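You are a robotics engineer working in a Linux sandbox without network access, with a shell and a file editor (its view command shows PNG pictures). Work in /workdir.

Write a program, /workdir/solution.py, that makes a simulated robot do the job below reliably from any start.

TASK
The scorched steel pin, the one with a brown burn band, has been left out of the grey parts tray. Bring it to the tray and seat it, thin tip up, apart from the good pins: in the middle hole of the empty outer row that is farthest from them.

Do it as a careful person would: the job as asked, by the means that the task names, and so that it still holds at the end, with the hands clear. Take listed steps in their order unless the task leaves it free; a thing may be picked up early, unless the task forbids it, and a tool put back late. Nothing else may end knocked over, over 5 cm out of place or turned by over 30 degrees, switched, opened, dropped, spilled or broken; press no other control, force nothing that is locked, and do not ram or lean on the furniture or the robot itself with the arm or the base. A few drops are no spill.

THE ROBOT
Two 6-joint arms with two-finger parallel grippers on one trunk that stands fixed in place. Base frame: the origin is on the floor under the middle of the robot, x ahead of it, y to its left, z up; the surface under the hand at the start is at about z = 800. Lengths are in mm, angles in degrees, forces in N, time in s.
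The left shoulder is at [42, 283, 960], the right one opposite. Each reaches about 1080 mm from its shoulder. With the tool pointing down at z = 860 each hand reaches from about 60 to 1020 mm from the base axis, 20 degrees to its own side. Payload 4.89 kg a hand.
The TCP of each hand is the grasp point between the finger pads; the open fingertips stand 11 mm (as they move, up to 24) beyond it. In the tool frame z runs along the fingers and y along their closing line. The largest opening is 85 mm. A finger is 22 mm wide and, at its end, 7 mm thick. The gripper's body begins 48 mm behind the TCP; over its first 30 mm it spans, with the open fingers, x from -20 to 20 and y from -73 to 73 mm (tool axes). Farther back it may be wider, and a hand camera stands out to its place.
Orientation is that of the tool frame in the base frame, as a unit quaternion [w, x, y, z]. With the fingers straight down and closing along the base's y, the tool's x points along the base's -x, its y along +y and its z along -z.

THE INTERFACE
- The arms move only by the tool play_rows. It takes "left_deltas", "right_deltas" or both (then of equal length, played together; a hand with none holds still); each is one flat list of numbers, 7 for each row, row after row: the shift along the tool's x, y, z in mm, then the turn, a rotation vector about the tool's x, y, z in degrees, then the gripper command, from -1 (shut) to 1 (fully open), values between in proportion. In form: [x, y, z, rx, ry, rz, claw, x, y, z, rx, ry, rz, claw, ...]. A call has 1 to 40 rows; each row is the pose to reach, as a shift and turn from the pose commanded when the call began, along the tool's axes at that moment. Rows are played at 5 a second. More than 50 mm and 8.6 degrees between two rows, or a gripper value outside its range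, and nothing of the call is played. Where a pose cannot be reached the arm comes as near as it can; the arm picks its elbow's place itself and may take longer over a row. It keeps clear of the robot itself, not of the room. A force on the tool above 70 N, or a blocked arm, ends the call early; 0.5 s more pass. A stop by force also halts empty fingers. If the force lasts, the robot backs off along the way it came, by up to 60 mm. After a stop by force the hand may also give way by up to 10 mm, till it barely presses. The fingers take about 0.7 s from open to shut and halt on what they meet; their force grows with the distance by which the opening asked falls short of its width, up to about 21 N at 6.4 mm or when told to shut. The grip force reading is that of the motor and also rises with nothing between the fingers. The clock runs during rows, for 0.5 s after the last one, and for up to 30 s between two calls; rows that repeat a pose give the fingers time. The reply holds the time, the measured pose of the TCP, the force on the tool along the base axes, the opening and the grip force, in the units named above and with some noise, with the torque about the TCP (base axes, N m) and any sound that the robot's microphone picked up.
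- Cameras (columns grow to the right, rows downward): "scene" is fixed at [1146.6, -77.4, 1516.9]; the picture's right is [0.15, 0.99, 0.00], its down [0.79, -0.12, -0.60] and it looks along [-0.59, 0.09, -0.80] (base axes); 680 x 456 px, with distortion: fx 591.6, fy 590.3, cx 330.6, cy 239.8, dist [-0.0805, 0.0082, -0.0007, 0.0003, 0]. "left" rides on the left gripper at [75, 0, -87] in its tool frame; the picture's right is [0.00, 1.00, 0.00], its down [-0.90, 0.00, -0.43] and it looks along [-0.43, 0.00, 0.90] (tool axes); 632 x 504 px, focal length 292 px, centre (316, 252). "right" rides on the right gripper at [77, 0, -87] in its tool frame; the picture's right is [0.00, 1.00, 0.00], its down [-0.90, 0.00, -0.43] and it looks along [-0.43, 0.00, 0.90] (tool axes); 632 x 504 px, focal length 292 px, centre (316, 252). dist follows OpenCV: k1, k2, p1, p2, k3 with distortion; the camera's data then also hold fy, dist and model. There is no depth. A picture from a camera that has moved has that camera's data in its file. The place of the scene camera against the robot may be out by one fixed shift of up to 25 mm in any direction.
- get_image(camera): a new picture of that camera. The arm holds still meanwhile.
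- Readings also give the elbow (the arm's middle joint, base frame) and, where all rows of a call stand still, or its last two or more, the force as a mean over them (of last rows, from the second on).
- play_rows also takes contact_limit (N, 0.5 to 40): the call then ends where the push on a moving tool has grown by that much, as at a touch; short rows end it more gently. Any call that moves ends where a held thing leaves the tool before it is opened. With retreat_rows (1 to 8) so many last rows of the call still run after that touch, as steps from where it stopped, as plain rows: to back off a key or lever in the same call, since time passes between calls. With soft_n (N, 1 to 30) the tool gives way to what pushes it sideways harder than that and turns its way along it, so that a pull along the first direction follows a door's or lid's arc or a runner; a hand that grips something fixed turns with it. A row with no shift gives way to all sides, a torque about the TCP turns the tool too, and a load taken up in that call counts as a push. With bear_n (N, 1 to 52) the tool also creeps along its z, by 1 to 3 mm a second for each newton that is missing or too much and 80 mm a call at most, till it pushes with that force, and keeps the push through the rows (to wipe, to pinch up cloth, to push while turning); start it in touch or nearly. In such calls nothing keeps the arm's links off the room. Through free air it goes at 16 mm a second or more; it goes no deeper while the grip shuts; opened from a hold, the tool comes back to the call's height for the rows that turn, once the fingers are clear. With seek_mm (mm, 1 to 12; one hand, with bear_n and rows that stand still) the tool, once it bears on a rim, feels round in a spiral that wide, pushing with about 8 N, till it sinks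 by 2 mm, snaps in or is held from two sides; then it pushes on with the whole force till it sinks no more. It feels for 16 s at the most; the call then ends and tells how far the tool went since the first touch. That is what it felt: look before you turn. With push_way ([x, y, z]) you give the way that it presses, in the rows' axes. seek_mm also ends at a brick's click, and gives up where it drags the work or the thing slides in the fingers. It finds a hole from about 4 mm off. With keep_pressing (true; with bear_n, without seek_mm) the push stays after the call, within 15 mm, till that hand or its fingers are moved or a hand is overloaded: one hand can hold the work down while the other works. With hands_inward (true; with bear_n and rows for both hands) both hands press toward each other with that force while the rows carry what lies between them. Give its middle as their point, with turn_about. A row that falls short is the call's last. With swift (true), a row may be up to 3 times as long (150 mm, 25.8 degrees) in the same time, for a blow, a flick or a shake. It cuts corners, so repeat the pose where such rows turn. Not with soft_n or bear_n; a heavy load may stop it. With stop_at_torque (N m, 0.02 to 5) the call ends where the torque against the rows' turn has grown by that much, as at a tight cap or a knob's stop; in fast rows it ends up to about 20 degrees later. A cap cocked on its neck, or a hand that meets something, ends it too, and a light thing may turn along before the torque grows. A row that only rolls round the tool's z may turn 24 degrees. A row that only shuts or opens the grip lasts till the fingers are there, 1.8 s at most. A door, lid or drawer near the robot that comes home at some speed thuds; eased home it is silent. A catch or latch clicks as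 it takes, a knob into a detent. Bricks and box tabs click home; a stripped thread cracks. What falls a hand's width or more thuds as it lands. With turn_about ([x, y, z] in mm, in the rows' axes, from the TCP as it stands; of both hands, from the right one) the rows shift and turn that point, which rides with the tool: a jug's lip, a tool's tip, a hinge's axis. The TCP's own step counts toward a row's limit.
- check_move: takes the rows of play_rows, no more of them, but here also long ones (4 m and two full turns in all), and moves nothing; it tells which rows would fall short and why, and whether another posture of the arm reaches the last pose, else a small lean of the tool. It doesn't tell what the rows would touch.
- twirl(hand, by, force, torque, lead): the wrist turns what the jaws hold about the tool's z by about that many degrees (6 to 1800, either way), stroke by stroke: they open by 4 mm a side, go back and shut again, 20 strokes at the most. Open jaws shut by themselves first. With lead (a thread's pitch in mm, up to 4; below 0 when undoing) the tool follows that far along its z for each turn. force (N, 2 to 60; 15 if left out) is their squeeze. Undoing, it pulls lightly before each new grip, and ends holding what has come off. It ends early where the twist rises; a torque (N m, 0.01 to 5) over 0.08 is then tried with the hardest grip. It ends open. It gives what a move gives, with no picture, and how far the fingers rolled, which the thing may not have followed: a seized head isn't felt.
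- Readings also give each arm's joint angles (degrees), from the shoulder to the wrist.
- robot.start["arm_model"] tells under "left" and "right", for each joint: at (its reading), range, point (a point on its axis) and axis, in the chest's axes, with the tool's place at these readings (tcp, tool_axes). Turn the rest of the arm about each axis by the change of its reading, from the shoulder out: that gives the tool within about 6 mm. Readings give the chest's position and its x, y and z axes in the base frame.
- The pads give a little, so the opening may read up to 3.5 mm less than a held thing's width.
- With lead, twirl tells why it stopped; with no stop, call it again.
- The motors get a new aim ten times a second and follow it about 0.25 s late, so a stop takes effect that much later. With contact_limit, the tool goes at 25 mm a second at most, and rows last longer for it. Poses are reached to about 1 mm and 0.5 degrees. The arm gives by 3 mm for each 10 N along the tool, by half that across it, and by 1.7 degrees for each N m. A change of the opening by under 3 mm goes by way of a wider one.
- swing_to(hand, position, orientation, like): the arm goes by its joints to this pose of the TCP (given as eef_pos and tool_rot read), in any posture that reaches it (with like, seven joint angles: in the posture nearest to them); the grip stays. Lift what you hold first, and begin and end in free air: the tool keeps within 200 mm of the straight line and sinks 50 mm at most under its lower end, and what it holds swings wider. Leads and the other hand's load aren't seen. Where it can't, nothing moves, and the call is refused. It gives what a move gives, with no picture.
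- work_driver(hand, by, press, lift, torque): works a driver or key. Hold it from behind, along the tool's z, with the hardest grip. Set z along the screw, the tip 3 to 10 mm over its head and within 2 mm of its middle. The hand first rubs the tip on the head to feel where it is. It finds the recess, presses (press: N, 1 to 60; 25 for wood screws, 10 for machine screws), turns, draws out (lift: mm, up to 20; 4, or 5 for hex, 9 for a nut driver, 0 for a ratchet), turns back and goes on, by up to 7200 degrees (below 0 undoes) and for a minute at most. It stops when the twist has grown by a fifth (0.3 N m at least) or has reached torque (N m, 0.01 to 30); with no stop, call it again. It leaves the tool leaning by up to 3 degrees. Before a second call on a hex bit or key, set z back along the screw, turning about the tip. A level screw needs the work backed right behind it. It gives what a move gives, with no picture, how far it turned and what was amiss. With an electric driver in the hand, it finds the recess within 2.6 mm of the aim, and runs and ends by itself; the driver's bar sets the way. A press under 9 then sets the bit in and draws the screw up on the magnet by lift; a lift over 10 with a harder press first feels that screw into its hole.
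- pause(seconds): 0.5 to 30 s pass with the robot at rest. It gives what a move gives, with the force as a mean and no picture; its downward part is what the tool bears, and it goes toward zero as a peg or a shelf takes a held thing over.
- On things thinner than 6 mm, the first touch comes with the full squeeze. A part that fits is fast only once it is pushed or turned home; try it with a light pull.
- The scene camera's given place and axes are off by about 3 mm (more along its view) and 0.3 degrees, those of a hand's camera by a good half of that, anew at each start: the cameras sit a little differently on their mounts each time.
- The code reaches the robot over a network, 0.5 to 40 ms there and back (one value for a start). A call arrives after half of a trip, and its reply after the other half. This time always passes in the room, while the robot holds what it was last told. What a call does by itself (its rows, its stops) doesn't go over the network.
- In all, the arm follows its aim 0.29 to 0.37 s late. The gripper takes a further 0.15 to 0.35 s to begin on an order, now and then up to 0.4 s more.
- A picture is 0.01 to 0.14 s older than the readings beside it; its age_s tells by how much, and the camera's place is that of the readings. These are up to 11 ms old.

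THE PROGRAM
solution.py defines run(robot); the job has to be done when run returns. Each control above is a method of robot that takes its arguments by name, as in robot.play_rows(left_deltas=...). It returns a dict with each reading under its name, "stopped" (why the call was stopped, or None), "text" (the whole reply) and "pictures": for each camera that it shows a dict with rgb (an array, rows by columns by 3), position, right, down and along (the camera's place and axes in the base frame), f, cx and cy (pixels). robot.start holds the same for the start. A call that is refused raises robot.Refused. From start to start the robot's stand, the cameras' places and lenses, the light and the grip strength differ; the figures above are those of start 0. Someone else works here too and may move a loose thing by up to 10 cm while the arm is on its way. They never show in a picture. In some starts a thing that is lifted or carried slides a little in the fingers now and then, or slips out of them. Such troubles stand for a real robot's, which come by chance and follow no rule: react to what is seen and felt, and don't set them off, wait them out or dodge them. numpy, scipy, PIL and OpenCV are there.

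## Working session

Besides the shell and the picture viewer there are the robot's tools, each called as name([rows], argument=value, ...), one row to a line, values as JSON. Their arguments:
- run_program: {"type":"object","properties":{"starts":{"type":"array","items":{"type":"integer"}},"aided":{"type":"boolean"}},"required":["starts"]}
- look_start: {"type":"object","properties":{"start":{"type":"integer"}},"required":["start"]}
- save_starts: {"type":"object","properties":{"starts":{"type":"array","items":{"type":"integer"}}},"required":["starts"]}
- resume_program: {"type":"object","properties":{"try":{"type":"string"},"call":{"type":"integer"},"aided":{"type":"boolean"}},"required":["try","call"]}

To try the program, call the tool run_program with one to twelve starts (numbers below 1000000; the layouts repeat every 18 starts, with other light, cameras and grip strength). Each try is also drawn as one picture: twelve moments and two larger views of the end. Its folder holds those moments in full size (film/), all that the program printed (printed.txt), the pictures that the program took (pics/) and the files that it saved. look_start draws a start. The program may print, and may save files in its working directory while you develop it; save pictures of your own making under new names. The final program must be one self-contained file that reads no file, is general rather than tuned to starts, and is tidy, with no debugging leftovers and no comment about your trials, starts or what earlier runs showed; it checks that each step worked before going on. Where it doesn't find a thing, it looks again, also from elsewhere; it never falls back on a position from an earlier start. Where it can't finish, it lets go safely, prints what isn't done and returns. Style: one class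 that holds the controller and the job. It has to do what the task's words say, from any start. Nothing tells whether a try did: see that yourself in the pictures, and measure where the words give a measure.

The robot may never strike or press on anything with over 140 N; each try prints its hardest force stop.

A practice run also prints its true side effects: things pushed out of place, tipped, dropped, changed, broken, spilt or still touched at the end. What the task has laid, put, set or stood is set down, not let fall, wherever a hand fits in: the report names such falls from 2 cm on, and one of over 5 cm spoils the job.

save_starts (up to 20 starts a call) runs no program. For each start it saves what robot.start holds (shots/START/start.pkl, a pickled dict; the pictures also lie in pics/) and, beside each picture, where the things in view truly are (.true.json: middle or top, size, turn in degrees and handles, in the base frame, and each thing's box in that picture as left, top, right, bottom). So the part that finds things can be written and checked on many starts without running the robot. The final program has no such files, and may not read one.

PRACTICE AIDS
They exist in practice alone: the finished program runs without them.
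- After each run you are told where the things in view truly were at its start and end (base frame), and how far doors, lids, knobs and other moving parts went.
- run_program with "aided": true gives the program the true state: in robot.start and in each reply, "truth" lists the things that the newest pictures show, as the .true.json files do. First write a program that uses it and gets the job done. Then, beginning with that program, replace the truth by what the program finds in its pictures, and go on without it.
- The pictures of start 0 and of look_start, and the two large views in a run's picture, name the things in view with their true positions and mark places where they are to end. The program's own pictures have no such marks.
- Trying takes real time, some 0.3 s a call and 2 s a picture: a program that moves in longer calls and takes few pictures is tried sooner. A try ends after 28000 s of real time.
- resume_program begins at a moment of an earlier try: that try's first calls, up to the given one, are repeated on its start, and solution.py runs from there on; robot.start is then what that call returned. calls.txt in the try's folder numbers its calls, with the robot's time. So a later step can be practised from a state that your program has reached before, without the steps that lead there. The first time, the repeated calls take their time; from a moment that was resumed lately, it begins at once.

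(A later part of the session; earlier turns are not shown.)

View /workdir/dev/b.png

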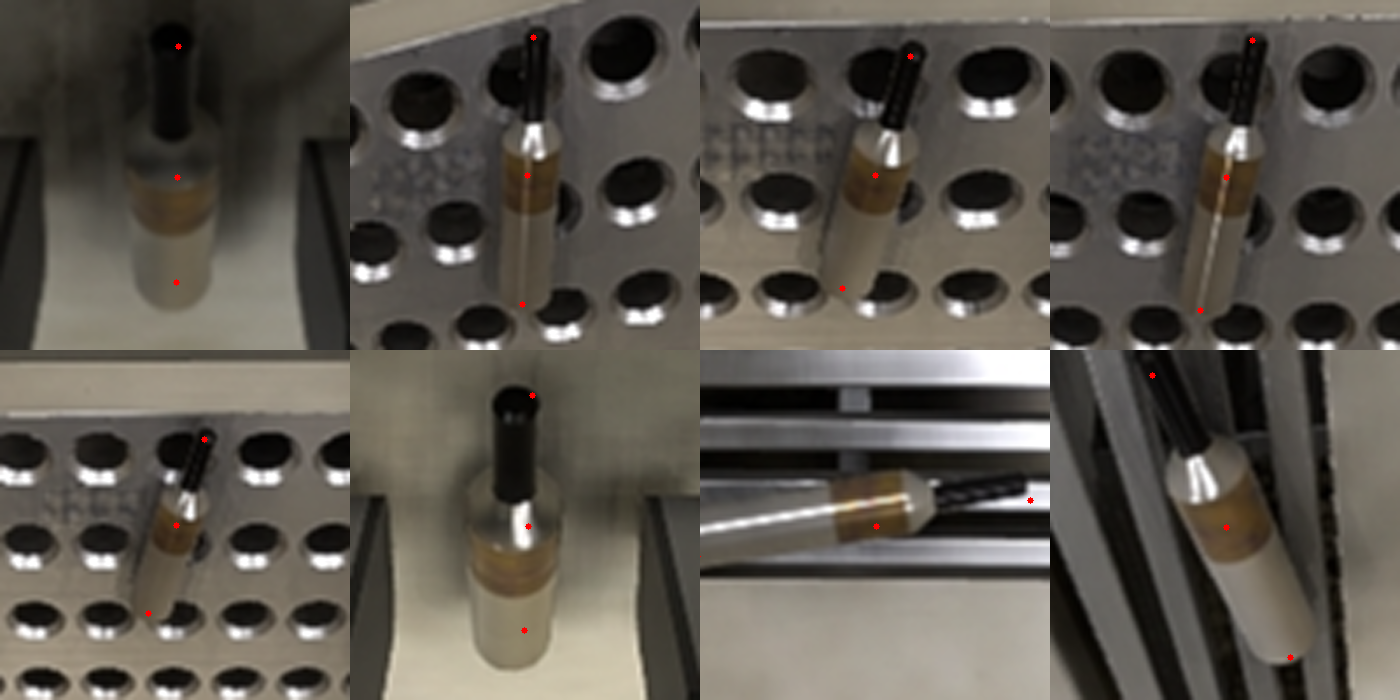

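```bash
cd /workdir && wc -l solution_clean.py && sed -n 1,420p solution_clean.py
```

```text
1102 solution_clean.py
"""Seat the scorched pin, thin tip up, in the parts tray's outer row farthest from the good pins.

The left hand grips the lying pin with a lean, so that it can turn the pin upright and still stay
above the tray. A pin that lies awkwardly is first laid down in the open. Lengths are in mm and
angles in degrees. A step that fails raises RuntimeError, and the job goes on from a fresh look.
"""
from types import SimpleNamespace

import cv2
import numpy as np
from scipy.optimize import least_squares
from scipy.spatial.transform import Rotation

UP = np.array([0.0, 0.0, 1.0])

# The room: the bench's rough height, where things are looked for, and the doorway the arm keeps to.
BENCH_Z = 800.0
WORK_AREA = np.array([[480.0, -400.0], [1250.0, 460.0]])
DOORWAY_X, DOORWAY_Y = 570.0, (-370.0, 480.0)

# The pin, measured along its axis from the blunt foot.
PIN_RADIUS, BAND_RADIUS, TIP_RADIUS = 6.0, 5.6, 2.15
FOOT_BEVEL, BAND_FROM, BAND_TO, TIP_FROM, TIP_TO, PIN_LENGTH = 1.2, 29.0, 42.0, 47.0, 64.4, 65.0
BAND_MIDDLE = (BAND_FROM + BAND_TO) / 2

# The tray: ROWS rows of COLUMNS chamfered holes in a plate with two handles.
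ROWS, COLUMNS, ROW_PITCH, COLUMN_PITCH = 9, 13, 31.75, 20.32
TRAY_HEIGHT, HOLE_DEPTH, CHAMFER = 39.0, 16.0, 2.2
PLATE_HALF, HANDLES_HALF = np.array([142.5, 179.0]), np.array([72.0, 217.0])

# The blue rack beside the pin.
RACK_HALF, RACK_HEIGHT = np.array([62.0, 37.0]), 25.0

# The grip for seating: the fingers' lean on the lying pin, the place on it, and the pads' reach past its axis.
GRIP_LEAN, GRIP_ALONG, GRIP_DEPTH = 30.0, 36.5, 5.3
PAD_HALF, FULL_OPENING, PICK_OPENING = 11.0, 85.0, 32.0

# How far short of a grip the hand stops for a last look.
HOVER = 42.0

MAX_ATTEMPTS = 12


def unit(vector):
    return vector / np.maximum(np.linalg.norm(vector, axis=-1, keepdims=True), 1e-9)


def heading(angle):
    """Level unit vectors at the given angles from the base's x."""
    angle = np.radians(angle)
    return np.stack([np.cos(angle), np.sin(angle), np.zeros_like(angle)], axis=-1)


def level_axes(yaw):
    return heading(np.array([yaw, yaw + 90.0]))


def bearing(vector):
    return float(np.degrees(np.arctan2(vector[1], vector[0])))


def rotation(vector):
    """The matrix of a rotation vector in degrees."""
    return cv2.Rodrigues(np.radians(np.asarray(vector, float)))[0]


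def rotation_vector(matrix):
    return Rotation.from_matrix(matrix).as_rotvec(degrees=True)


def hand_axes(azimuth, lean, roll=0.0):
    """Fingers leaning from straight down toward the azimuth; at roll 0 the camera is underneath."""
    return Rotation.from_euler("ZYZ", [azimuth, 180.0 - lean, roll], degrees=True).as_matrix()


def finger_reach(opening):
    """How far the fingertips stand beyond the TCP; their linkage swings them forward as they shut."""
    return float(np.sqrt(57.15 ** 2 - (opening / 2 - 4.6) ** 2)) - 32.8


def in_work_area(points):
    return np.all((points[..., :2] > WORK_AREA[0]) & (points[..., :2] < WORK_AREA[1]), axis=-1)


def box_distance(box, points):
    """Level distance of points from an upright box, negative within its outline."""
    local = np.abs((points - box.middle) @ level_axes(box.yaw).T) - box.half
    return np.linalg.norm(np.maximum(local, 0), axis=-1) + np.minimum(local.max(axis=-1), 0)


class PinSeater:
    """The controller and the job."""

    def __init__(self, robot):
        self.robot = robot
        self.state = robot.start
        self.aim = {hand: self.pose(hand) for hand in ("left", "right")}
        self.opening = FULL_OPENING
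        self.bench_z = BENCH_Z
        self.tray = None
        self.rack = None
        self.held = None
        self.last_seen = None
        self.picture_shifts = []

        model, chest = robot.start["arm_model"]["left"], np.array(robot.start["chest position"])
        self.turning = [index for index, (low, high) in enumerate(model["range"]) if high > low]
        self.arm = SimpleNamespace(
            home=np.array(model["at"])[self.turning], limits=np.array(model["range"])[self.turning],
            points=np.array(model["point"])[self.turning] + chest, axes=unit(np.array(model["axis"])[self.turning]),
            tcp=np.array(model["tcp"]) + chest, tool=np.array(model["tool_axes"]).T)
        place, axes = self.pose()
        camera = robot.start["pictures"]["left"]
        self.camera_place = axes.T @ (camera["position"] - place)
        self.camera_sight = axes.T @ unit(np.array(camera["along"]) - 0.25 * np.array(camera["down"]))
        self.update_rack(self.view_of(camera, FULL_OPENING))

    # ---------------------------------------------------------------- the job

    def run(self):
        for _ in range(MAX_ATTEMPTS):
            try:
                if self.attempt():
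                    self.withdraw()
                    print("The scorched pin is seated, tip up, in the middle of the outer row.")
                    return
            except (RuntimeError, self.robot.Refused) as setback:
                print(f"Setback: {setback}")
                self.let_go()
        self.withdraw()
        print("Not done: the scorched pin is not seated in the tray.")

    def attempt(self):
        """Take the job on from how things stand. Returns whether the pin is seen to be seated."""
        if self.tray is None:
            self.make_room()
            self.find_tray()
        pin = self.find_pin()
        if pin.standing and np.linalg.norm((pin.foot - self.tray.origin)[:2]) < 8 and self.is_seated():
            return True
        if not self.pick_up(pin).for_seating:
            self.lay_down()
            return False
        if not pin.standing:
            self.turn_upright()
        self.bring_to_goal()
        self.insert()
        self.release()
        if not self.is_seated():
            raise RuntimeError("the pin doesn't show seated in its hole")
        return True

    def make_room(self):
        """Draw the idle hand back from the doorway, and the working hand away from its side wall."""
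        self.move(np.minimum(self.pose("right")[0], [DOORWAY_X - 100, -250, np.inf]), hand="right")
        self.move(np.minimum(self.pose()[0], [np.inf, DOORWAY_Y[1] - 250, np.inf]))

    def find_tray(self):
        for x, y, z, azimuth in ((860, -90, 190, -15), (880, -110, 160, -25), (810, -30, 220, -20),
                                 (900, -40, 200, -5), (780, -120, 190, -20), (860, 80, 220, 0)):
            place, axes = np.array([x, y, self.bench_z + z], float), hand_axes(azimuth, 30)
            if self.try_travel(place, axes):
                tray = self.spot_tray(self.look())
                if tray is not None:
                    self.tray = tray
                    return
        raise RuntimeError("the tray's empty outer row wasn't found")

    def find_pin(self):
        """The pin as seen from close by; other cameras and other places are tried until it shows."""
        for place, distance in self.places_to_look():
            for _ in range(3):
                pin = self.spot_pin(self.look()) if self.go_look_at(place, distance) else None
                if pin is None:
                    break
                band = pin.foot + BAND_MIDDLE * pin.axis
                self.last_seen = band
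                if distance < 250 and np.linalg.norm(band - place) < 45:
                    return pin
                place, distance = band, 200
        raise RuntimeError("the scorched pin wasn't found")

    def places_to_look(self):
        if self.last_seen is None:
            pictures = self.robot.start["pictures"]
            views = (self.view_of(pictures[name], None if name == "scene" else FULL_OPENING)
                     for name in ("left", "scene", "right"))
        else:
            yield self.last_seen, 220
            yield self.last_seen, 340
            views = (self.look(name) for name in ("scene", "right"))
        for view in views:
            pin = self.spot_pin(view)
            if pin is not None:
                yield pin.foot + BAND_MIDDLE * pin.axis, 200
        grid = np.array([(x, y, self.bench_z) for x in (600, 720, 840, 960, 1080) for y in (-240, -80, 80, 240)], float)
        around = self.tray.origin if self.last_seen is None else self.last_seen
        for place in grid[np.argsort(np.linalg.norm(grid - around, axis=1))]:
            yield place, 260

    def go_look_at(self, point, distance):
        """Bring the hand camera to that distance from the point, looking down as steeply as reach allows."""
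        ahead = bearing(point - self.arm.points[0])
        for lean in (5, 20, 35, 50):
            for azimuth in (0.0, ahead, ahead - 30):
                axes = hand_axes(azimuth, lean)
                place = point - axes @ (self.camera_place + distance * self.camera_sight)
                if self.is_free(place - 10 * UP, axes, FULL_OPENING) and self.try_travel(place, axes, FULL_OPENING):
                    return True
        return False

    # ---------------------------------------------------------------- picking up and laying down

    def pick_up(self, pin):
        """Grip the pin, looking again at each stage of the approach, and lift it. Returns the grip used."""
        for _ in range(4):
            grip = self.choose_grip(pin)
            self.travel(grip.place + HOVER * grip.way, grip.axes, grip.opening)
            seen = self.spot_pin(self.look(fingers_as_marks=True))
            if seen is None:
                raise RuntimeError("the pin is no longer where it was seen")
            self.last_seen = seen.foot + BAND_MIDDLE * seen.axis
            same = np.linalg.norm(seen.foot - pin.foot) < 8 and seen.axis @ pin.axis > 0.995
            pin = seen
            if same:
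                break
        else:
            raise RuntimeError("the pin doesn't lie still")
        planned, grip = grip, self.choose_grip(pin, grip)
        if grip.rank != planned.rank:
            self.travel(grip.place + HOVER * grip.way, grip.axes, grip.opening)
        pin = self.close_in(pin, grip)
        place, axes = self.pose()
        self.set_opening(grip.width - 12)
        if abs(self.state["left_width"] - grip.width + 0.7) > 2.5:
            self.set_opening(grip.opening)
            raise RuntimeError("the fingers didn't close on the pin as planned")
        foot, axis = axes.T @ (pin.foot - place), axes.T @ pin.axis
        if grip.width < PIN_LENGTH:
            foot, axis = foot * [1, 0, 1], unit(axis * [1, 0, 1])
        self.held = SimpleNamespace(foot=foot, axis=axis, width=self.state["left_width"],
                                    level_axes=hand_axes(0, GRIP_LEAN) if pin.standing else axes)
        if not pin.standing:
            self.slide_clear(pin)
        self.move(self.pose()[0] + (35 if pin.standing else 25) * UP, step=8)
        return grip

    def grips(self, pin):
        """Ways to grip the pin, the best first. The first ones are fit for seating it, the others for moving it."""
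        def grip(axes, along, opening, for_seating=False, width=2 * PIN_RADIUS, aside=0.0):
            place = pin.foot + along * pin.axis - axes @ self.pad_point(axes, width, pin.standing, aside)
            return SimpleNamespace(place=place, axes=axes, way=-axes[:, 2] if pin.standing else UP, along=along,
                                   width=width, opening=opening, for_seating=for_seating)

        if pin.standing:
            return [grip(hand_axes(azimuth, 90 - GRIP_LEAN, 180), GRIP_ALONG, PICK_OPENING, True)
                    for azimuth in (-55, -40, -70, -20, 0, 25, -90, 50)]
        azimuth, openings, rolls = bearing(-pin.axis), (PICK_OPENING, 22.0), (0, 180)
        leans = (0, 15, -15, 30, -30, 45, -45, 60, -60)
        seating = [grip(hand_axes(azimuth, GRIP_LEAN), GRIP_ALONG, opening, True) for opening in openings]
        across = [grip(hand_axes(azimuth, lean, roll), along, opening)
                  for lean in leans for along in (22.0, 36.0, 6.0) for opening in openings for roll in rolls]
        by_the_ends = [grip(hand_axes(azimuth + 90, lean, roll), PIN_LENGTH / 2, 76.0, width=PIN_LENGTH, aside=aside)
                       for aside in (0.0, -0.65, 0.65) for lean in leans for roll in rolls]
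        by_the_tip = [grip(hand_axes(azimuth, lean, roll), (TIP_FROM + TIP_TO) / 2, 18.0, width=2 * TIP_RADIUS)
                      for lean in leans for roll in rolls]
        return seating + across + by_the_ends + by_the_tip

    def choose_grip(self, pin, earlier=None):
        """The best grip that the hand has room for, keeping to the earlier choice where that still fits."""
        options = list(enumerate(self.grips(pin)))
        for margin in (3.0, -1.0):
            for rank, grip in ([options[earlier.rank]] if earlier else []) + options:
                axes, opening = grip.axes, grip.opening
                fits = (all(self.is_free(grip.place + back * grip.way, axes, opening, margin=margin) for back in (3, 20))
                        and self.is_free(grip.place + HOVER * grip.way, axes, opening))
                if fits and (grip.for_seating or self.resting_pose(
                        axes, axes.T @ (pin.foot - grip.place), axes.T @ pin.axis, opening)):
                    grip.rank = rank
                    return grip
        raise RuntimeError("the hand has no room to grip the pin where it lies")

    @staticmethod
    def pad_point(axes, width, standing, aside=0.0):
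        """The point of the pads, in the tool's frame, that meets the pin's axis; their lowest corner clears the bench."""
        slope = hand_axes(0, GRIP_LEAN)[2] if standing else axes[2]
        span = min(2.5 / max(abs(slope[0]), 0.1), PAD_HALF)
        x = aside * span - np.sign(slope[0]) * (PAD_HALF - span)
        return np.array([x, 0.0, finger_reach(width) + (GRIP_DEPTH - (PAD_HALF - abs(x)) * abs(slope[0])) / slope[2]])

    def close_in(self, pin, grip):
        """Set the open fingers round the pin, feeling for what it lies on. Returns the pin as seen from there."""
        self.settle(grip.place + HOVER * grip.way, grip.axes, 1.0)
        if self.move(grip.place + (0 if pin.standing else 5) * grip.way, step=5, contact_limit=4):
            raise RuntimeError("the fingers met something on their way to the pin")
        height = grip.place[2]
        if not pin.standing:
            if not self.move(grip.place - 12 * UP, step=1, contact_limit=3):
                raise RuntimeError("the fingers felt nothing under the pin")
            swing = (finger_reach(grip.width) - finger_reach(grip.opening)) * -grip.axes[2, 2]
            height = self.pose()[0][2] + swing + PIN_RADIUS - GRIP_DEPTH
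            pin.foot = pin.foot + (height - grip.place[2]) * UP
            self.move(np.append(grip.place[:2], height + 0.5))
        view = self.look(fingers_as_marks=True)
        seen = self.refit_pin(view, pin)
        if seen.match < 0.5 or np.linalg.norm(seen.foot - pin.foot) > 7:
            raise RuntimeError("the pin doesn't show between the fingers")
        self.settle(np.append((grip.place + seen.foot + grip.along * (seen.axis - pin.axis) - pin.foot)[:2], height),
                    grip.axes, 0.7)
        return seen

    def slide_clear(self, pin):
        """Draw a pin that lies against or partly under something out into the open before lifting it."""
        points = pin.foot + np.linspace(0, PIN_LENGTH, 6)[:, None] * pin.axis
        ways = heading(np.arange(0, 360, 15.0))
        if self.clearance(points + 12 * UP).min() > 9:
            return
        for length in range(10, 80, 10):
            gaps = [self.clearance(points + 12 * UP + length * way).min() for way in ways]
            if max(gaps) > 12:
                if self.move(self.pose()[0] + UP + length * ways[np.argmax(gaps)], step=4, contact_limit=8):
                    raise RuntimeError("the pin is caught on something")
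                return

    def open_spots(self):
        """Places on the bench in front of the goal's row, toward the working hand's side."""
        inward, sideways = level_axes(self.tray.yaw)
        for out, aside in ((105, 235), (105, 180), (105, 120), (105, 60)):
            spot = self.tray.origin - out * inward + aside * np.sign(sideways[1]) * sideways
            spot[2] = self.bench_z
            if self.clearance(spot[None] + 30 * UP)[0] > 29:
                yield spot

    def resting_pose(self, axes, foot, axis, opening):
        """A pose that lays a pin, held level with these axes, in the open; if it can, with its tip toward the robot."""
        lying = bearing(-axes @ axis)
        for azimuths in ((-10, -35, 15), (lying, lying + 30, lying - 30)):
            for spot in self.open_spots():
                for azimuth in azimuths:
                    turned = rotation((azimuth - lying) * UP) @ axes
                    place = spot + PIN_RADIUS * UP - turned @ (foot + PIN_LENGTH / 2 * axis)
                    if all(self.is_free(place + rise * UP, turned, opening, with_pin=False) for rise in (8, 40)):
                        return place, turned
        return None

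    def lay_down(self):
        held = self.held
        pose = self.resting_pose(held.level_axes, held.foot, held.axis, held.width + 12)
        if pose is None:
            raise RuntimeError("there is no room to lay the pin down")
        place, axes = pose
        self.travel(place + 22 * UP, axes)
        if not self.move(place + 5 * UP, step=3, contact_limit=3):
            self.move(place - 12 * UP, step=1, contact_limit=3)
        self.last_seen = self.held_pin().foot + BAND_MIDDLE * self.held_pin().axis
        self.held = None
        self.set_opening(held.width + 14)
        self.move(self.pose()[0] + 40 * UP, step=10)

    def let_go(self):
        """After a setback: lay the pin down if it is still held, and lift the hand clear."""
        try:
            if self.held is not None:
                self.move(self.pose()[0] + 25 * UP, step=8)
                self.lay_down()
                return
        except (RuntimeError, self.robot.Refused) as setback:
            print(f"Setback: {setback}")
        try:
            if self.held is not None:
                self.move(self.pose()[0] - 150 * UP, step=4, contact_limit=3)
                self.held = None
            self.set_opening(max(self.state["left_width"] + 12 * (self.opening < 22), 22))
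            self.move(self.pose()[0] + 50 * UP, step=10)
        except (RuntimeError, self.robot.Refused) as setback:
            print(f"Setback: {setback}")

    def withdraw(self):
        place, axes = self.pose()
        try:
            self.move(np.array([min(place[0], DOORWAY_X + 180), place[1], max(place[2], self.bench_z + 200)]), axes)
        except (RuntimeError, self.robot.Refused) as setback:
            print(f"The hand didn't withdraw fully: {setback}")

    # ---------------------------------------------------------------- seating

    def held_pin(self):
        place, axes = self.pose()
        return SimpleNamespace(foot=place + axes @ self.held.foot, axis=axes @ self.held.axis)

    def upright_pose(self, foot, azimuth):
        """The hand's pose that holds the pin upright with its foot there."""
        axes = hand_axes(azimuth, 90 - GRIP_LEAN, 180)
        axes = rotation(np.degrees(np.cross(axes @ self.held.axis, UP))) @ axes
        return foot - axes @ self.held.foot, axes

    def seating_azimuth(self):
        """Fingers nearly along the row, where the camera sees the tip against the plain plate."""
        for angle in (-65, -55, -45, -30, 0, 30, 55):
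            azimuth = self.tray.yaw + angle
            axes = hand_axes(azimuth, 90 - GRIP_LEAN, 180)
            place = self.tray.origin + (GRIP_ALONG - HOLE_DEPTH) * UP - axes @ self.pad_point(axes, 12.0, True)
            if all(self.is_free(place + rise * UP, axes, 26.0, with_pin=False) for rise in (4, 40)):
                return azimuth
        raise RuntimeError("the goal hole is out of reach")

    def measure_held_pin(self, view):
        """Note how the pin now sits in the fingers, and whether it can still be seated from that grip."""
        place, axes = self.pose()
        expected = self.held_pin()
        pin = self.fit_held_pin(view, expected, axes[:, 1])
        if pin.match < 0.55:
            raise RuntimeError("the pin doesn't show properly in the fingers")
        ends = [self.project(view, p.foot + np.outer([0, PIN_LENGTH], p.axis)) for p in (expected, pin)]
        share = 1.0 if np.abs(ends[1] - ends[0]).max() > 2.0 else 0.5
        self.held.foot = self.held.foot + share * axes.T @ (pin.foot - expected.foot)
        self.held.axis = unit(self.held.axis + share * axes.T @ (pin.axis - expected.axis))
        lowest_corner = np.array([-PAD_HALF, 0.0, finger_reach(12.0)])
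        lean = np.degrees(np.arctan2(-self.held.axis[2], self.held.axis[0]))
        if (lowest_corner - self.held.foot) @ self.held.axis < 11 or abs(lean - GRIP_LEAN) > 12:
```

```bash
cd /workdir && sed -n 420,800p solution_clean.py
```

```text
        if (lowest_corner - self.held.foot) @ self.held.axis < 11 or abs(lean - GRIP_LEAN) > 12:
            raise RuntimeError("the pin has slid too far in the fingers")

    def turn_upright(self):
        """Turn the pin tip up, low over the open bench."""
        for spot in self.open_spots():
            for azimuth in (-45, -60, -30):
                place, axes = self.upright_pose(spot + 25 * UP, azimuth)
                if self.try_travel(place, axes):
                    self.measure_held_pin(self.look())
                    return
        raise RuntimeError("there is no room to turn the pin upright")

    def bring_to_goal(self):
        """Carry the pin along the open bench to before the goal, and make sure the tray is still there."""
        for _ in range(3):
            before = self.tray.origin - 65 * heading(self.tray.yaw) + 14 * UP
            self.travel(*self.upright_pose(before, self.seating_azimuth()))
            view = self.look()
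            self.measure_held_pin(view)
            if self.update_tray(view):
                return
            self.find_tray()
        raise RuntimeError("the tray doesn't show where it was found")

    def line_up(self, azimuth):
        """Hold the pin's foot just over the goal, judging both from the same picture."""
        for _ in range(4):
            self.settle(*self.upright_pose(self.tray.origin + 7 * UP, azimuth), 0.6)
            view = self.look()
            self.measure_held_pin(view)
            if not self.update_tray(view):
                raise RuntimeError("the tray doesn't show where it was found")
            pin = self.held_pin()
            if np.linalg.norm((pin.foot - self.tray.origin)[:2]) < 0.7 and pin.axis[2] > np.cos(np.radians(1.5)):
                return

    def depth(self):
        return self.tray.origin[2] - self.held_pin().foot[2]

    def insert(self):
        """Lower the pin to the hole's floor; where it lands on the rim, line up again and feel for the hole."""
        azimuth = self.seating_azimuth()
        self.travel(*self.upright_pose(self.tray.origin + 14 * UP, azimuth))
        for feel in (False, False, True, True):
            self.line_up(azimuth)
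            bottom = self.pose()[0] - (HOLE_DEPTH + 5 - self.depth()) * UP
            touched = self.move(bottom, step=1.2, contact_limit=6)
            if feel and self.depth() < 8:
                place, axes = self.pose()
                self.play([(place, axes)] * 2, bear_n=10, seek_mm=4, push_way=(axes.T @ -UP).tolist())
            if touched and 5 < self.depth() < HOLE_DEPTH - 2.5:
                self.move(np.append(self.pose()[0][:2], bottom[2]), step=1.0, contact_limit=10, soft_n=3)
            if self.depth() > 9:
                return
            self.move(self.pose()[0] + (self.depth() + 8) * UP, step=3)
        raise RuntimeError("the pin didn't go into the hole")

    def release(self):
        self.last_seen = self.tray.origin + (BAND_MIDDLE - HOLE_DEPTH) * UP
        self.held = None
        self.set_opening(PICK_OPENING)
        place, axes = self.pose()
        self.move(place - 35 * axes[:, 2] + 3 * UP, step=8)

    def is_seated(self):
        """Look whether the pin stands free, tip up, on the floor of the goal hole."""
        axes = hand_axes(self.seating_azimuth(), 90 - GRIP_LEAN, 180)
        for back in (70, 45):
            self.travel(self.tray.origin + 35 * UP - back * axes[:, 2], axes, PICK_OPENING)
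            view = self.look()
            if self.update_tray(view):
                seated = SimpleNamespace(foot=self.tray.origin - HOLE_DEPTH * UP, axis=UP)
                pin = self.fit_pin(view, seated, heading(0.0), (4, 0.5, 0.5), (1.5, 1.5))
                if pin.match > 0.55 and np.linalg.norm(pin.foot - seated.foot) < 3.5:
                    return True
        return False

    # ---------------------------------------------------------------- moving

    def pose(self, hand="left"):
        w, x, y, z = self.state[f"{hand}_tool_rot"]
        return np.array(self.state[f"{hand}_eef_pos"], float), Rotation.from_quat([x, y, z, w]).as_matrix()

    def origin_of_rows(self, hand):
        """Rows count from the measured pose, unless the arm has fallen short of its last aim."""
        (place, axes), (aim_place, aim_axes) = self.pose(hand), self.aim[hand]
        near = np.linalg.norm(place - aim_place) < 8 and np.linalg.norm(rotation_vector(axes.T @ aim_axes)) < 3
        return (place, axes) if near else (aim_place, aim_axes)

    def play(self, poses, hand="left", **options):
        """Play the poses as rows. Returns whether a touch that was asked for ended them."""
        claw = 2 * self.opening / FULL_OPENING - 1 if hand == "left" else 1.0
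        for first in range(0, len(poses), 40):
            place, axes = self.origin_of_rows(hand)
            rows = [[*axes.T @ (p - place), *rotation_vector(axes.T @ a), claw] for p, a in poses[first:first + 40]]
            self.state = self.robot.play_rows(**{f"{hand}_deltas": np.ravel(rows).tolist()}, **options)
            stopped = self.state["stopped"]
            self.aim[hand] = self.pose(hand) if stopped or "bear_n" in options else poses[first + len(rows) - 1]
            if self.held is not None:
                self.last_seen = self.held_pin().foot + BAND_MIDDLE * self.held_pin().axis
                if self.state["left_width"] < max(2.5, self.held.width - 12) or "left the tool" in (stopped or ""):
                    self.held = None
                    self.last_seen[2] = self.bench_z
                    raise RuntimeError("the pin slipped out of the fingers")
            if stopped and not options:
                raise RuntimeError(stopped)
            if stopped:
                return True
        return False

    def follow(self, waypoints, step=30.0, hand="left", **options):
        """Go in straight lines through the waypoints. Returns whether a touch that was asked for ended the move."""
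        place, axes = self.origin_of_rows(hand)
        poses = []
        for next_place, next_axes in waypoints:
            shift, swing = next_place - place, rotation_vector(axes.T @ next_axes)
            count = int(np.ceil(max(np.linalg.norm(shift) / step, np.linalg.norm(swing) / 7.5, 0.1)))
            poses += [(place + shift * k / count, axes @ rotation(swing * k / count)) for k in range(1, count + 1)]
            place, axes = next_place, next_axes
        if self.play(poses + poses[-1:], hand, **options):
            return True
        reached_place, reached_axes = self.pose(hand)
        if np.linalg.norm(reached_place - place) > 8 or np.linalg.norm(rotation_vector(axes.T @ reached_axes)) > 3:
            raise RuntimeError("the arm fell short of its aim")
        return False

    def move(self, place, axes=None, hand="left", **options):
        return self.follow([(place, self.pose(hand)[1] if axes is None else axes)], hand=hand, **options)

    def settle(self, place, axes, tolerance):
        """A short move, repeated until the hand is there."""
        for _ in range(3):
            at_place, at_axes = self.pose()
            if np.linalg.norm(at_place - place) < tolerance and np.linalg.norm(rotation_vector(at_axes.T @ axes)) < 0.7:
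                return
            self.move(place, axes, step=8)

    def set_opening(self, opening):
        self.opening = float(np.clip(opening, 0.0, FULL_OPENING))
        self.play([self.origin_of_rows("left")] * 5)

    def travel(self, place, axes, opening=None):
        if not self.try_travel(place, axes, opening):
            raise RuntimeError("there is no free way for the arm")

    def try_travel(self, place, axes, opening=None):
        """Go to a pose by a way that keeps clear of things, rising over them only as far as it must, if there is one."""
        start_place, start_axes = self.pose()
        opening = self.opening if opening is None else opening
        widest = max(opening, self.state["left_width"])
        step = 30.0 if self.held is None else 20.0
        if not self.is_free(place, axes, opening):
            return False
        top = max(start_place[2], place[2])
        for level in (-np.inf, top, top + 20, top + 50, top + 100, top + 180):
            ends = [(np.append(p[:2], max(p[2], level)), a) for p, a in ((start_place, start_axes), (place, axes))]
            way = self.way_between(*ends, widest, step)
            if way is not None:
                if level > start_place[2] + 1:
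                    self.move(*ends[0], step=step)
                self.opening = opening
                self.follow(way + [(place, axes)], step)
                return True
        return False

    def way_between(self, start, end, opening, step):
        """Poses from start to end, turning as the joints' ranges allow, or None if something is in the way."""
        first, last = self.joints_for(*start, margin=0.0), self.joints_for(*end, margin=0.0)
        if first is None or last is None:
            return None
        count = int(np.ceil(max(np.linalg.norm(end[0] - start[0]) / (0.9 * step), np.abs(last - first).max() / 6, 1)))
        for straight in (True, False):
            way = []
            for share in np.arange(1, count + 1) / count:
                joints = first + share * (last - first)
                place, axes = self.forward(joints)[:2]
                if straight:
                    place = start[0] + share * (end[0] - start[0])
                if not self.is_free(place, axes, opening, seed=joints):
                    break
                way.append((place, axes))
            else:
                return way[:-1] + [end]
        return None

    # ---------------------------------------------------------------- the arm and what is in its way

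    def forward(self, joints):
        """The tool's pose at these joint angles, with a point on each joint's axis and that axis."""
        turned, shift, points, axes = np.eye(3), np.zeros(3), [], []
        for point, axis, angle in zip(self.arm.points, self.arm.axes, joints - self.arm.home):
            points.append(turned @ point + shift)
            axes.append(turned @ axis)
            turned = turned @ rotation(axis * angle)
            shift = points[-1] - turned @ point
        return turned @ self.arm.tcp + shift, turned @ self.arm.tool, np.array(points), np.array(axes)

    def joints_for(self, place, axes, seed=None, margin=4.0):
        """Joint angles for a pose in the arm's starting posture, clear of limits and singular poses, or None."""
        joints = np.array(self.arm.home if seed is None else seed)
        for _ in range(40):
            at_place, at_axes, points, spins = self.forward(joints)
            miss = np.concatenate([place - at_place, 200 * np.radians(rotation_vector(axes @ at_axes.T))])
            if np.linalg.norm(miss) < 0.2:
                if seed is None:
                    joints[5] = (joints[5] + 180) % 360 - 180
                inside = np.all((joints > self.arm.limits[:, 0] + margin) & (joints < self.arm.limits[:, 1] - margin))
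                return joints if inside and joints[2] > 4 * margin and abs(joints[4] - 90) < 85 - 4 * margin else None
            jacobian = np.vstack([np.cross(spins, at_place - points).T, 200 * spins.T])
            change = np.degrees(jacobian.T @ np.linalg.solve(jacobian @ jacobian.T + 25 * np.eye(6), miss))
            joints += change * min(1.0, 15 / np.abs(change).max())
        return None

    def plate(self):
        return SimpleNamespace(middle=self.hole_at(self.tray, ((ROWS - 1) / 2, 0)), yaw=self.tray.yaw,
                               half=PLATE_HALF, top=self.tray.origin[2])

    def obstacles(self):
        boxes = [SimpleNamespace(middle=np.array([DOORWAY_X + 1000, y + 1000 * np.sign(y), 0]), yaw=0.0,
                                 half=np.array([1000, 1000]), top=3000.0) for y in DOORWAY_Y]
        if self.rack is not None:
            boxes.append(self.rack)
        if self.tray is not None:
            plate, first = self.plate(), self.tray.first_filled_row
            boxes += [plate, SimpleNamespace(middle=plate.middle, yaw=plate.yaw, half=HANDLES_HALF, top=plate.top),
                      SimpleNamespace(middle=self.hole_at(self.tray, ((first + ROWS - 1) / 2, 0)), yaw=plate.yaw,
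                                      half=np.array([(ROWS - first) * ROW_PITCH, COLUMNS * COLUMN_PITCH]) / 2,
                                      top=plate.top + PIN_LENGTH - HOLE_DEPTH + 5)]
        return boxes

    def clearance(self, points, margin=0.0):
        """Each point's distance from the bench and from the things on it, widened by the margin."""
        gaps = points[:, 2] - self.bench_z
        for box in self.obstacles():
            beside, above = box_distance(box, points) - margin, points[:, 2] - box.top
            gaps = np.minimum(gaps, np.hypot(np.maximum(beside, 0), np.maximum(above, 0))
                              + np.minimum(np.maximum(beside, above), 0))
        return gaps

    @staticmethod
    def hand_shape(opening):
        """Balls (x, y, z in the tool's frame, radius) that cover the fingers, the body, the camera and the wrist."""
        tip, half = finger_reach(opening), opening / 2
        balls = [(x, side * (half + y), tip - back, 2.0) for x in (-PAD_HALF, 0, PAD_HALF) for side in (-1, 1)
                 for y, back in ((0, 0), (7, 0), (12, 6), (13, 14), (13, 26), (15, 38), (27, 50))]
        balls += [(x, side * y, z, 5.0) for x in (-19, 19) for side in (-1, 1)
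                  for y, z in ((half + 30, -40), (68, -55), (68, -75), (30, -50))]
        balls += [(x, y, z, 4.0) for x in (-60, 62, 102) for y in (-20, 0, 20) for z in (-75, -118)]
        return np.array(balls + [(0, 0, z, 48.0) for z in (-110, -150, -195, -240, -260)])

    def is_free(self, place, axes, opening=None, with_pin=True, seed=None, margin=0.0):
        """Whether the arm reaches the pose with the hand, the held pin and its links clear of things."""
        balls = self.hand_shape(self.state["left_width"] if opening is None else opening)
        if with_pin and self.held is not None:
            balls = np.vstack([balls, [(*self.held.foot + s * self.held.axis, 9.0) for s in (5, 25, 45, 62)]])
        if np.any(self.clearance(place + balls[:, :3] @ axes.T, margin) < balls[:, 3]):
            return False
        joints = self.joints_for(place, axes, seed, 4.0 if seed is None else 2.0)
        if joints is None:
            return False
        points = self.forward(joints)[2]
        links = np.vstack([np.linspace(points[2], points[3], 6), np.linspace(points[3], points[4], 3),
                           np.linspace(points[4], points[5], 3), points[3] + 20 * unit(points[3] - points[4]),
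                           points[4] - 20 * unit(points[5] - points[4])])
        return bool(np.all(self.clearance(links) > 60))

    # ---------------------------------------------------------------- pictures

    def look(self, camera="left", fingers_as_marks=False):
        picture = self.robot.get_image(camera=camera)["pictures"][camera]
        view = self.view_of(picture, None if camera == "scene" else self.state[f"{camera}_width"])
        if camera == "left":
            if fingers_as_marks:
                self.sight_fingertips(view)
            if self.picture_shifts:
                view.centre += np.median(self.picture_shifts, axis=0)
            self.update_rack(view)
        return view

    def sight_fingertips(self, view):
        """Note how far the fingertips show from where they should: the camera sits a little off on its mount."""
        place, axes = self.pose()
        half, tip = view.opening / 2, finger_reach(view.opening)
        offsets = np.arange(-12, 12.1, 0.25)

        def darkening(marks, way, shift):
            pixels = self.project(view, place + np.array(marks) @ axes.T) + shift + offsets[:, None, None] * way
            drop = (self.sample(view.tone, pixels - way) - self.sample(view.tone, pixels + way)).mean(axis=1)
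            return offsets[np.argmax(drop)] * way, drop.max()

        down, clarity = darkening([(9.8, side * (half + y), tip) for side in (-1, 1) for y in (1.5, 3, 4.5)],
                                  np.array([0.0, 1.0]), 0.0)
        sides = [darkening([(x, side * half, tip) for x in (7, 4, 1, -2, -5)], np.array([side, 0.0]), down)
                 for side in (-1, 1)]
        if min(clarity, sides[0][1], sides[1][1]) > 0.15 and abs(sides[0][0][0] - sides[1][0][0]) < 4.5:
            self.picture_shifts.append(down + (sides[0][0] + sides[1][0]) / 2)

    @staticmethod
    def view_of(picture, opening=None):
        """A picture with maps of its brightness and brownness; opening is that of a hand camera's fingers."""
        rgb = cv2.GaussianBlur(picture["rgb"].astype(np.float32), (0, 0), 0.6)
        light = rgb.mean(axis=2)
        return SimpleNamespace(
            light=light, tone=np.log(light + 8.0), opening=opening,
            brown=np.log((rgb[..., 0] + 12.0) / (rgb[..., 2] + 12.0)),
            place=np.array(picture["position"], float),
            axes=np.array([picture["right"], picture["down"], picture["along"]], float),
            focal=np.array([picture["f"], picture.get("fy", picture["f"])], float),
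            centre=np.array([picture["cx"], picture["cy"]], float),
            dist=np.array(picture.get("dist", np.zeros(5)), float))

    @staticmethod
    def project(view, points):
        """Pixels of base-frame points; those out of the lens's field land outside the picture."""
        x, y, z = np.moveaxis((points - view.place) @ view.axes.T, -1, 0)
        z = np.maximum(z, 1e-3)
        x, y = np.clip(x / z, -1.3, 1.3), np.clip(y / z, -1.3, 1.3)
        if view.dist.any():
            k1, k2, p1, p2, k3 = view.dist
            r2 = x * x + y * y
            capped = np.minimum(r2, 0.8)
            gain = 1 + capped * (k1 + capped * (k2 + capped * k3))
            x, y = (x * gain + 2 * p1 * x * y + p2 * (r2 + 2 * x * x),
                    y * gain + 2 * p2 * x * y + p1 * (r2 + 2 * y * y))
        return np.stack([x, y], axis=-1) * view.focal + view.centre

    @staticmethod
    def on_level(view, pixels, z):
        """Where the pixels' rays meet the level z."""
        flat = ((pixels - view.centre) / view.focal).reshape(-1, 1, 2)
        flat = cv2.undistortPoints(flat, np.eye(3), view.dist).reshape(-1, 2)
        rays = np.column_stack([flat, np.ones(len(flat))]) @ view.axes
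        return view.place + rays * ((z - view.place[2]) / np.minimum(rays[:, 2:], -1e-3))

    @staticmethod
    def sample(image, pixels):
        flat = pixels.reshape(-1, 2).astype(np.float32)
        table = np.resize(flat, (len(flat) // 1024 + 1, 1024, 2))
        values = cv2.remap(image, table, None, cv2.INTER_LINEAR, borderMode=cv2.BORDER_REPLICATE)
        return values.ravel()[:len(flat)].reshape(pixels.shape[:-1])

    @staticmethod
    def in_sight(view, pixels):
        """Whether pixels lie in the picture and not on the camera's own gripper."""
        u, v = pixels[..., 0], pixels[..., 1]
        height, width = view.light.shape
        seen = (u > 1) & (u < width - 2) & (v > 1) & (v < height - 2)
        if view.opening is None:
            return seen
        aside, below = np.abs(u - view.centre[0]) - 1.15 * view.opening, v - view.centre[1]
        finger = (below > 18) & (aside > -3) & (aside < 50 + 3 * np.maximum(below - 75, 0))
        return seen & ~finger & (below < 178)

    @staticmethod
    def peaks(image, size, least, most):
        """(column, row) of the strongest local maxima."""
        rows, columns = np.nonzero((image >= cv2.dilate(image, np.ones((size, size)))) & (image > least))
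        best = np.argsort(-image[rows, columns])[:most]
        return np.column_stack([columns[best], rows[best]]).astype(float)

    # ---------------------------------------------------------------- seeing the pin

    @staticmethod
    def facing(view, foot, axis):
        """Across the pin: the way to the camera, the way sideways, and the camera's distance from the axis."""
        away = view.place - foot
        away = away - axis * np.sum(away * axis, axis=-1, keepdims=True)
        toward = unit(away)
        return toward, np.cross(axis, toward), np.linalg.norm(away, axis=-1)

    def pin_likeness(self, view, foot, axis):
        """For each pose, how clearly a black tip, a brown band and a steel body show there (1: clearly)."""
        toward, side, _ = self.facing(view, foot, axis)

        def mean(image, along, out, across):
            spots = np.array([(s, out, y) for s in along for y in across], float)
            points = foot[:, None] + spots @ np.stack([axis, toward, side], axis=1)
            return self.sample(image, self.project(view, points)).mean(axis=1)

        tip, band, body = (53, 57, 61), (31, 35, 39), (18, 21, 24)
```

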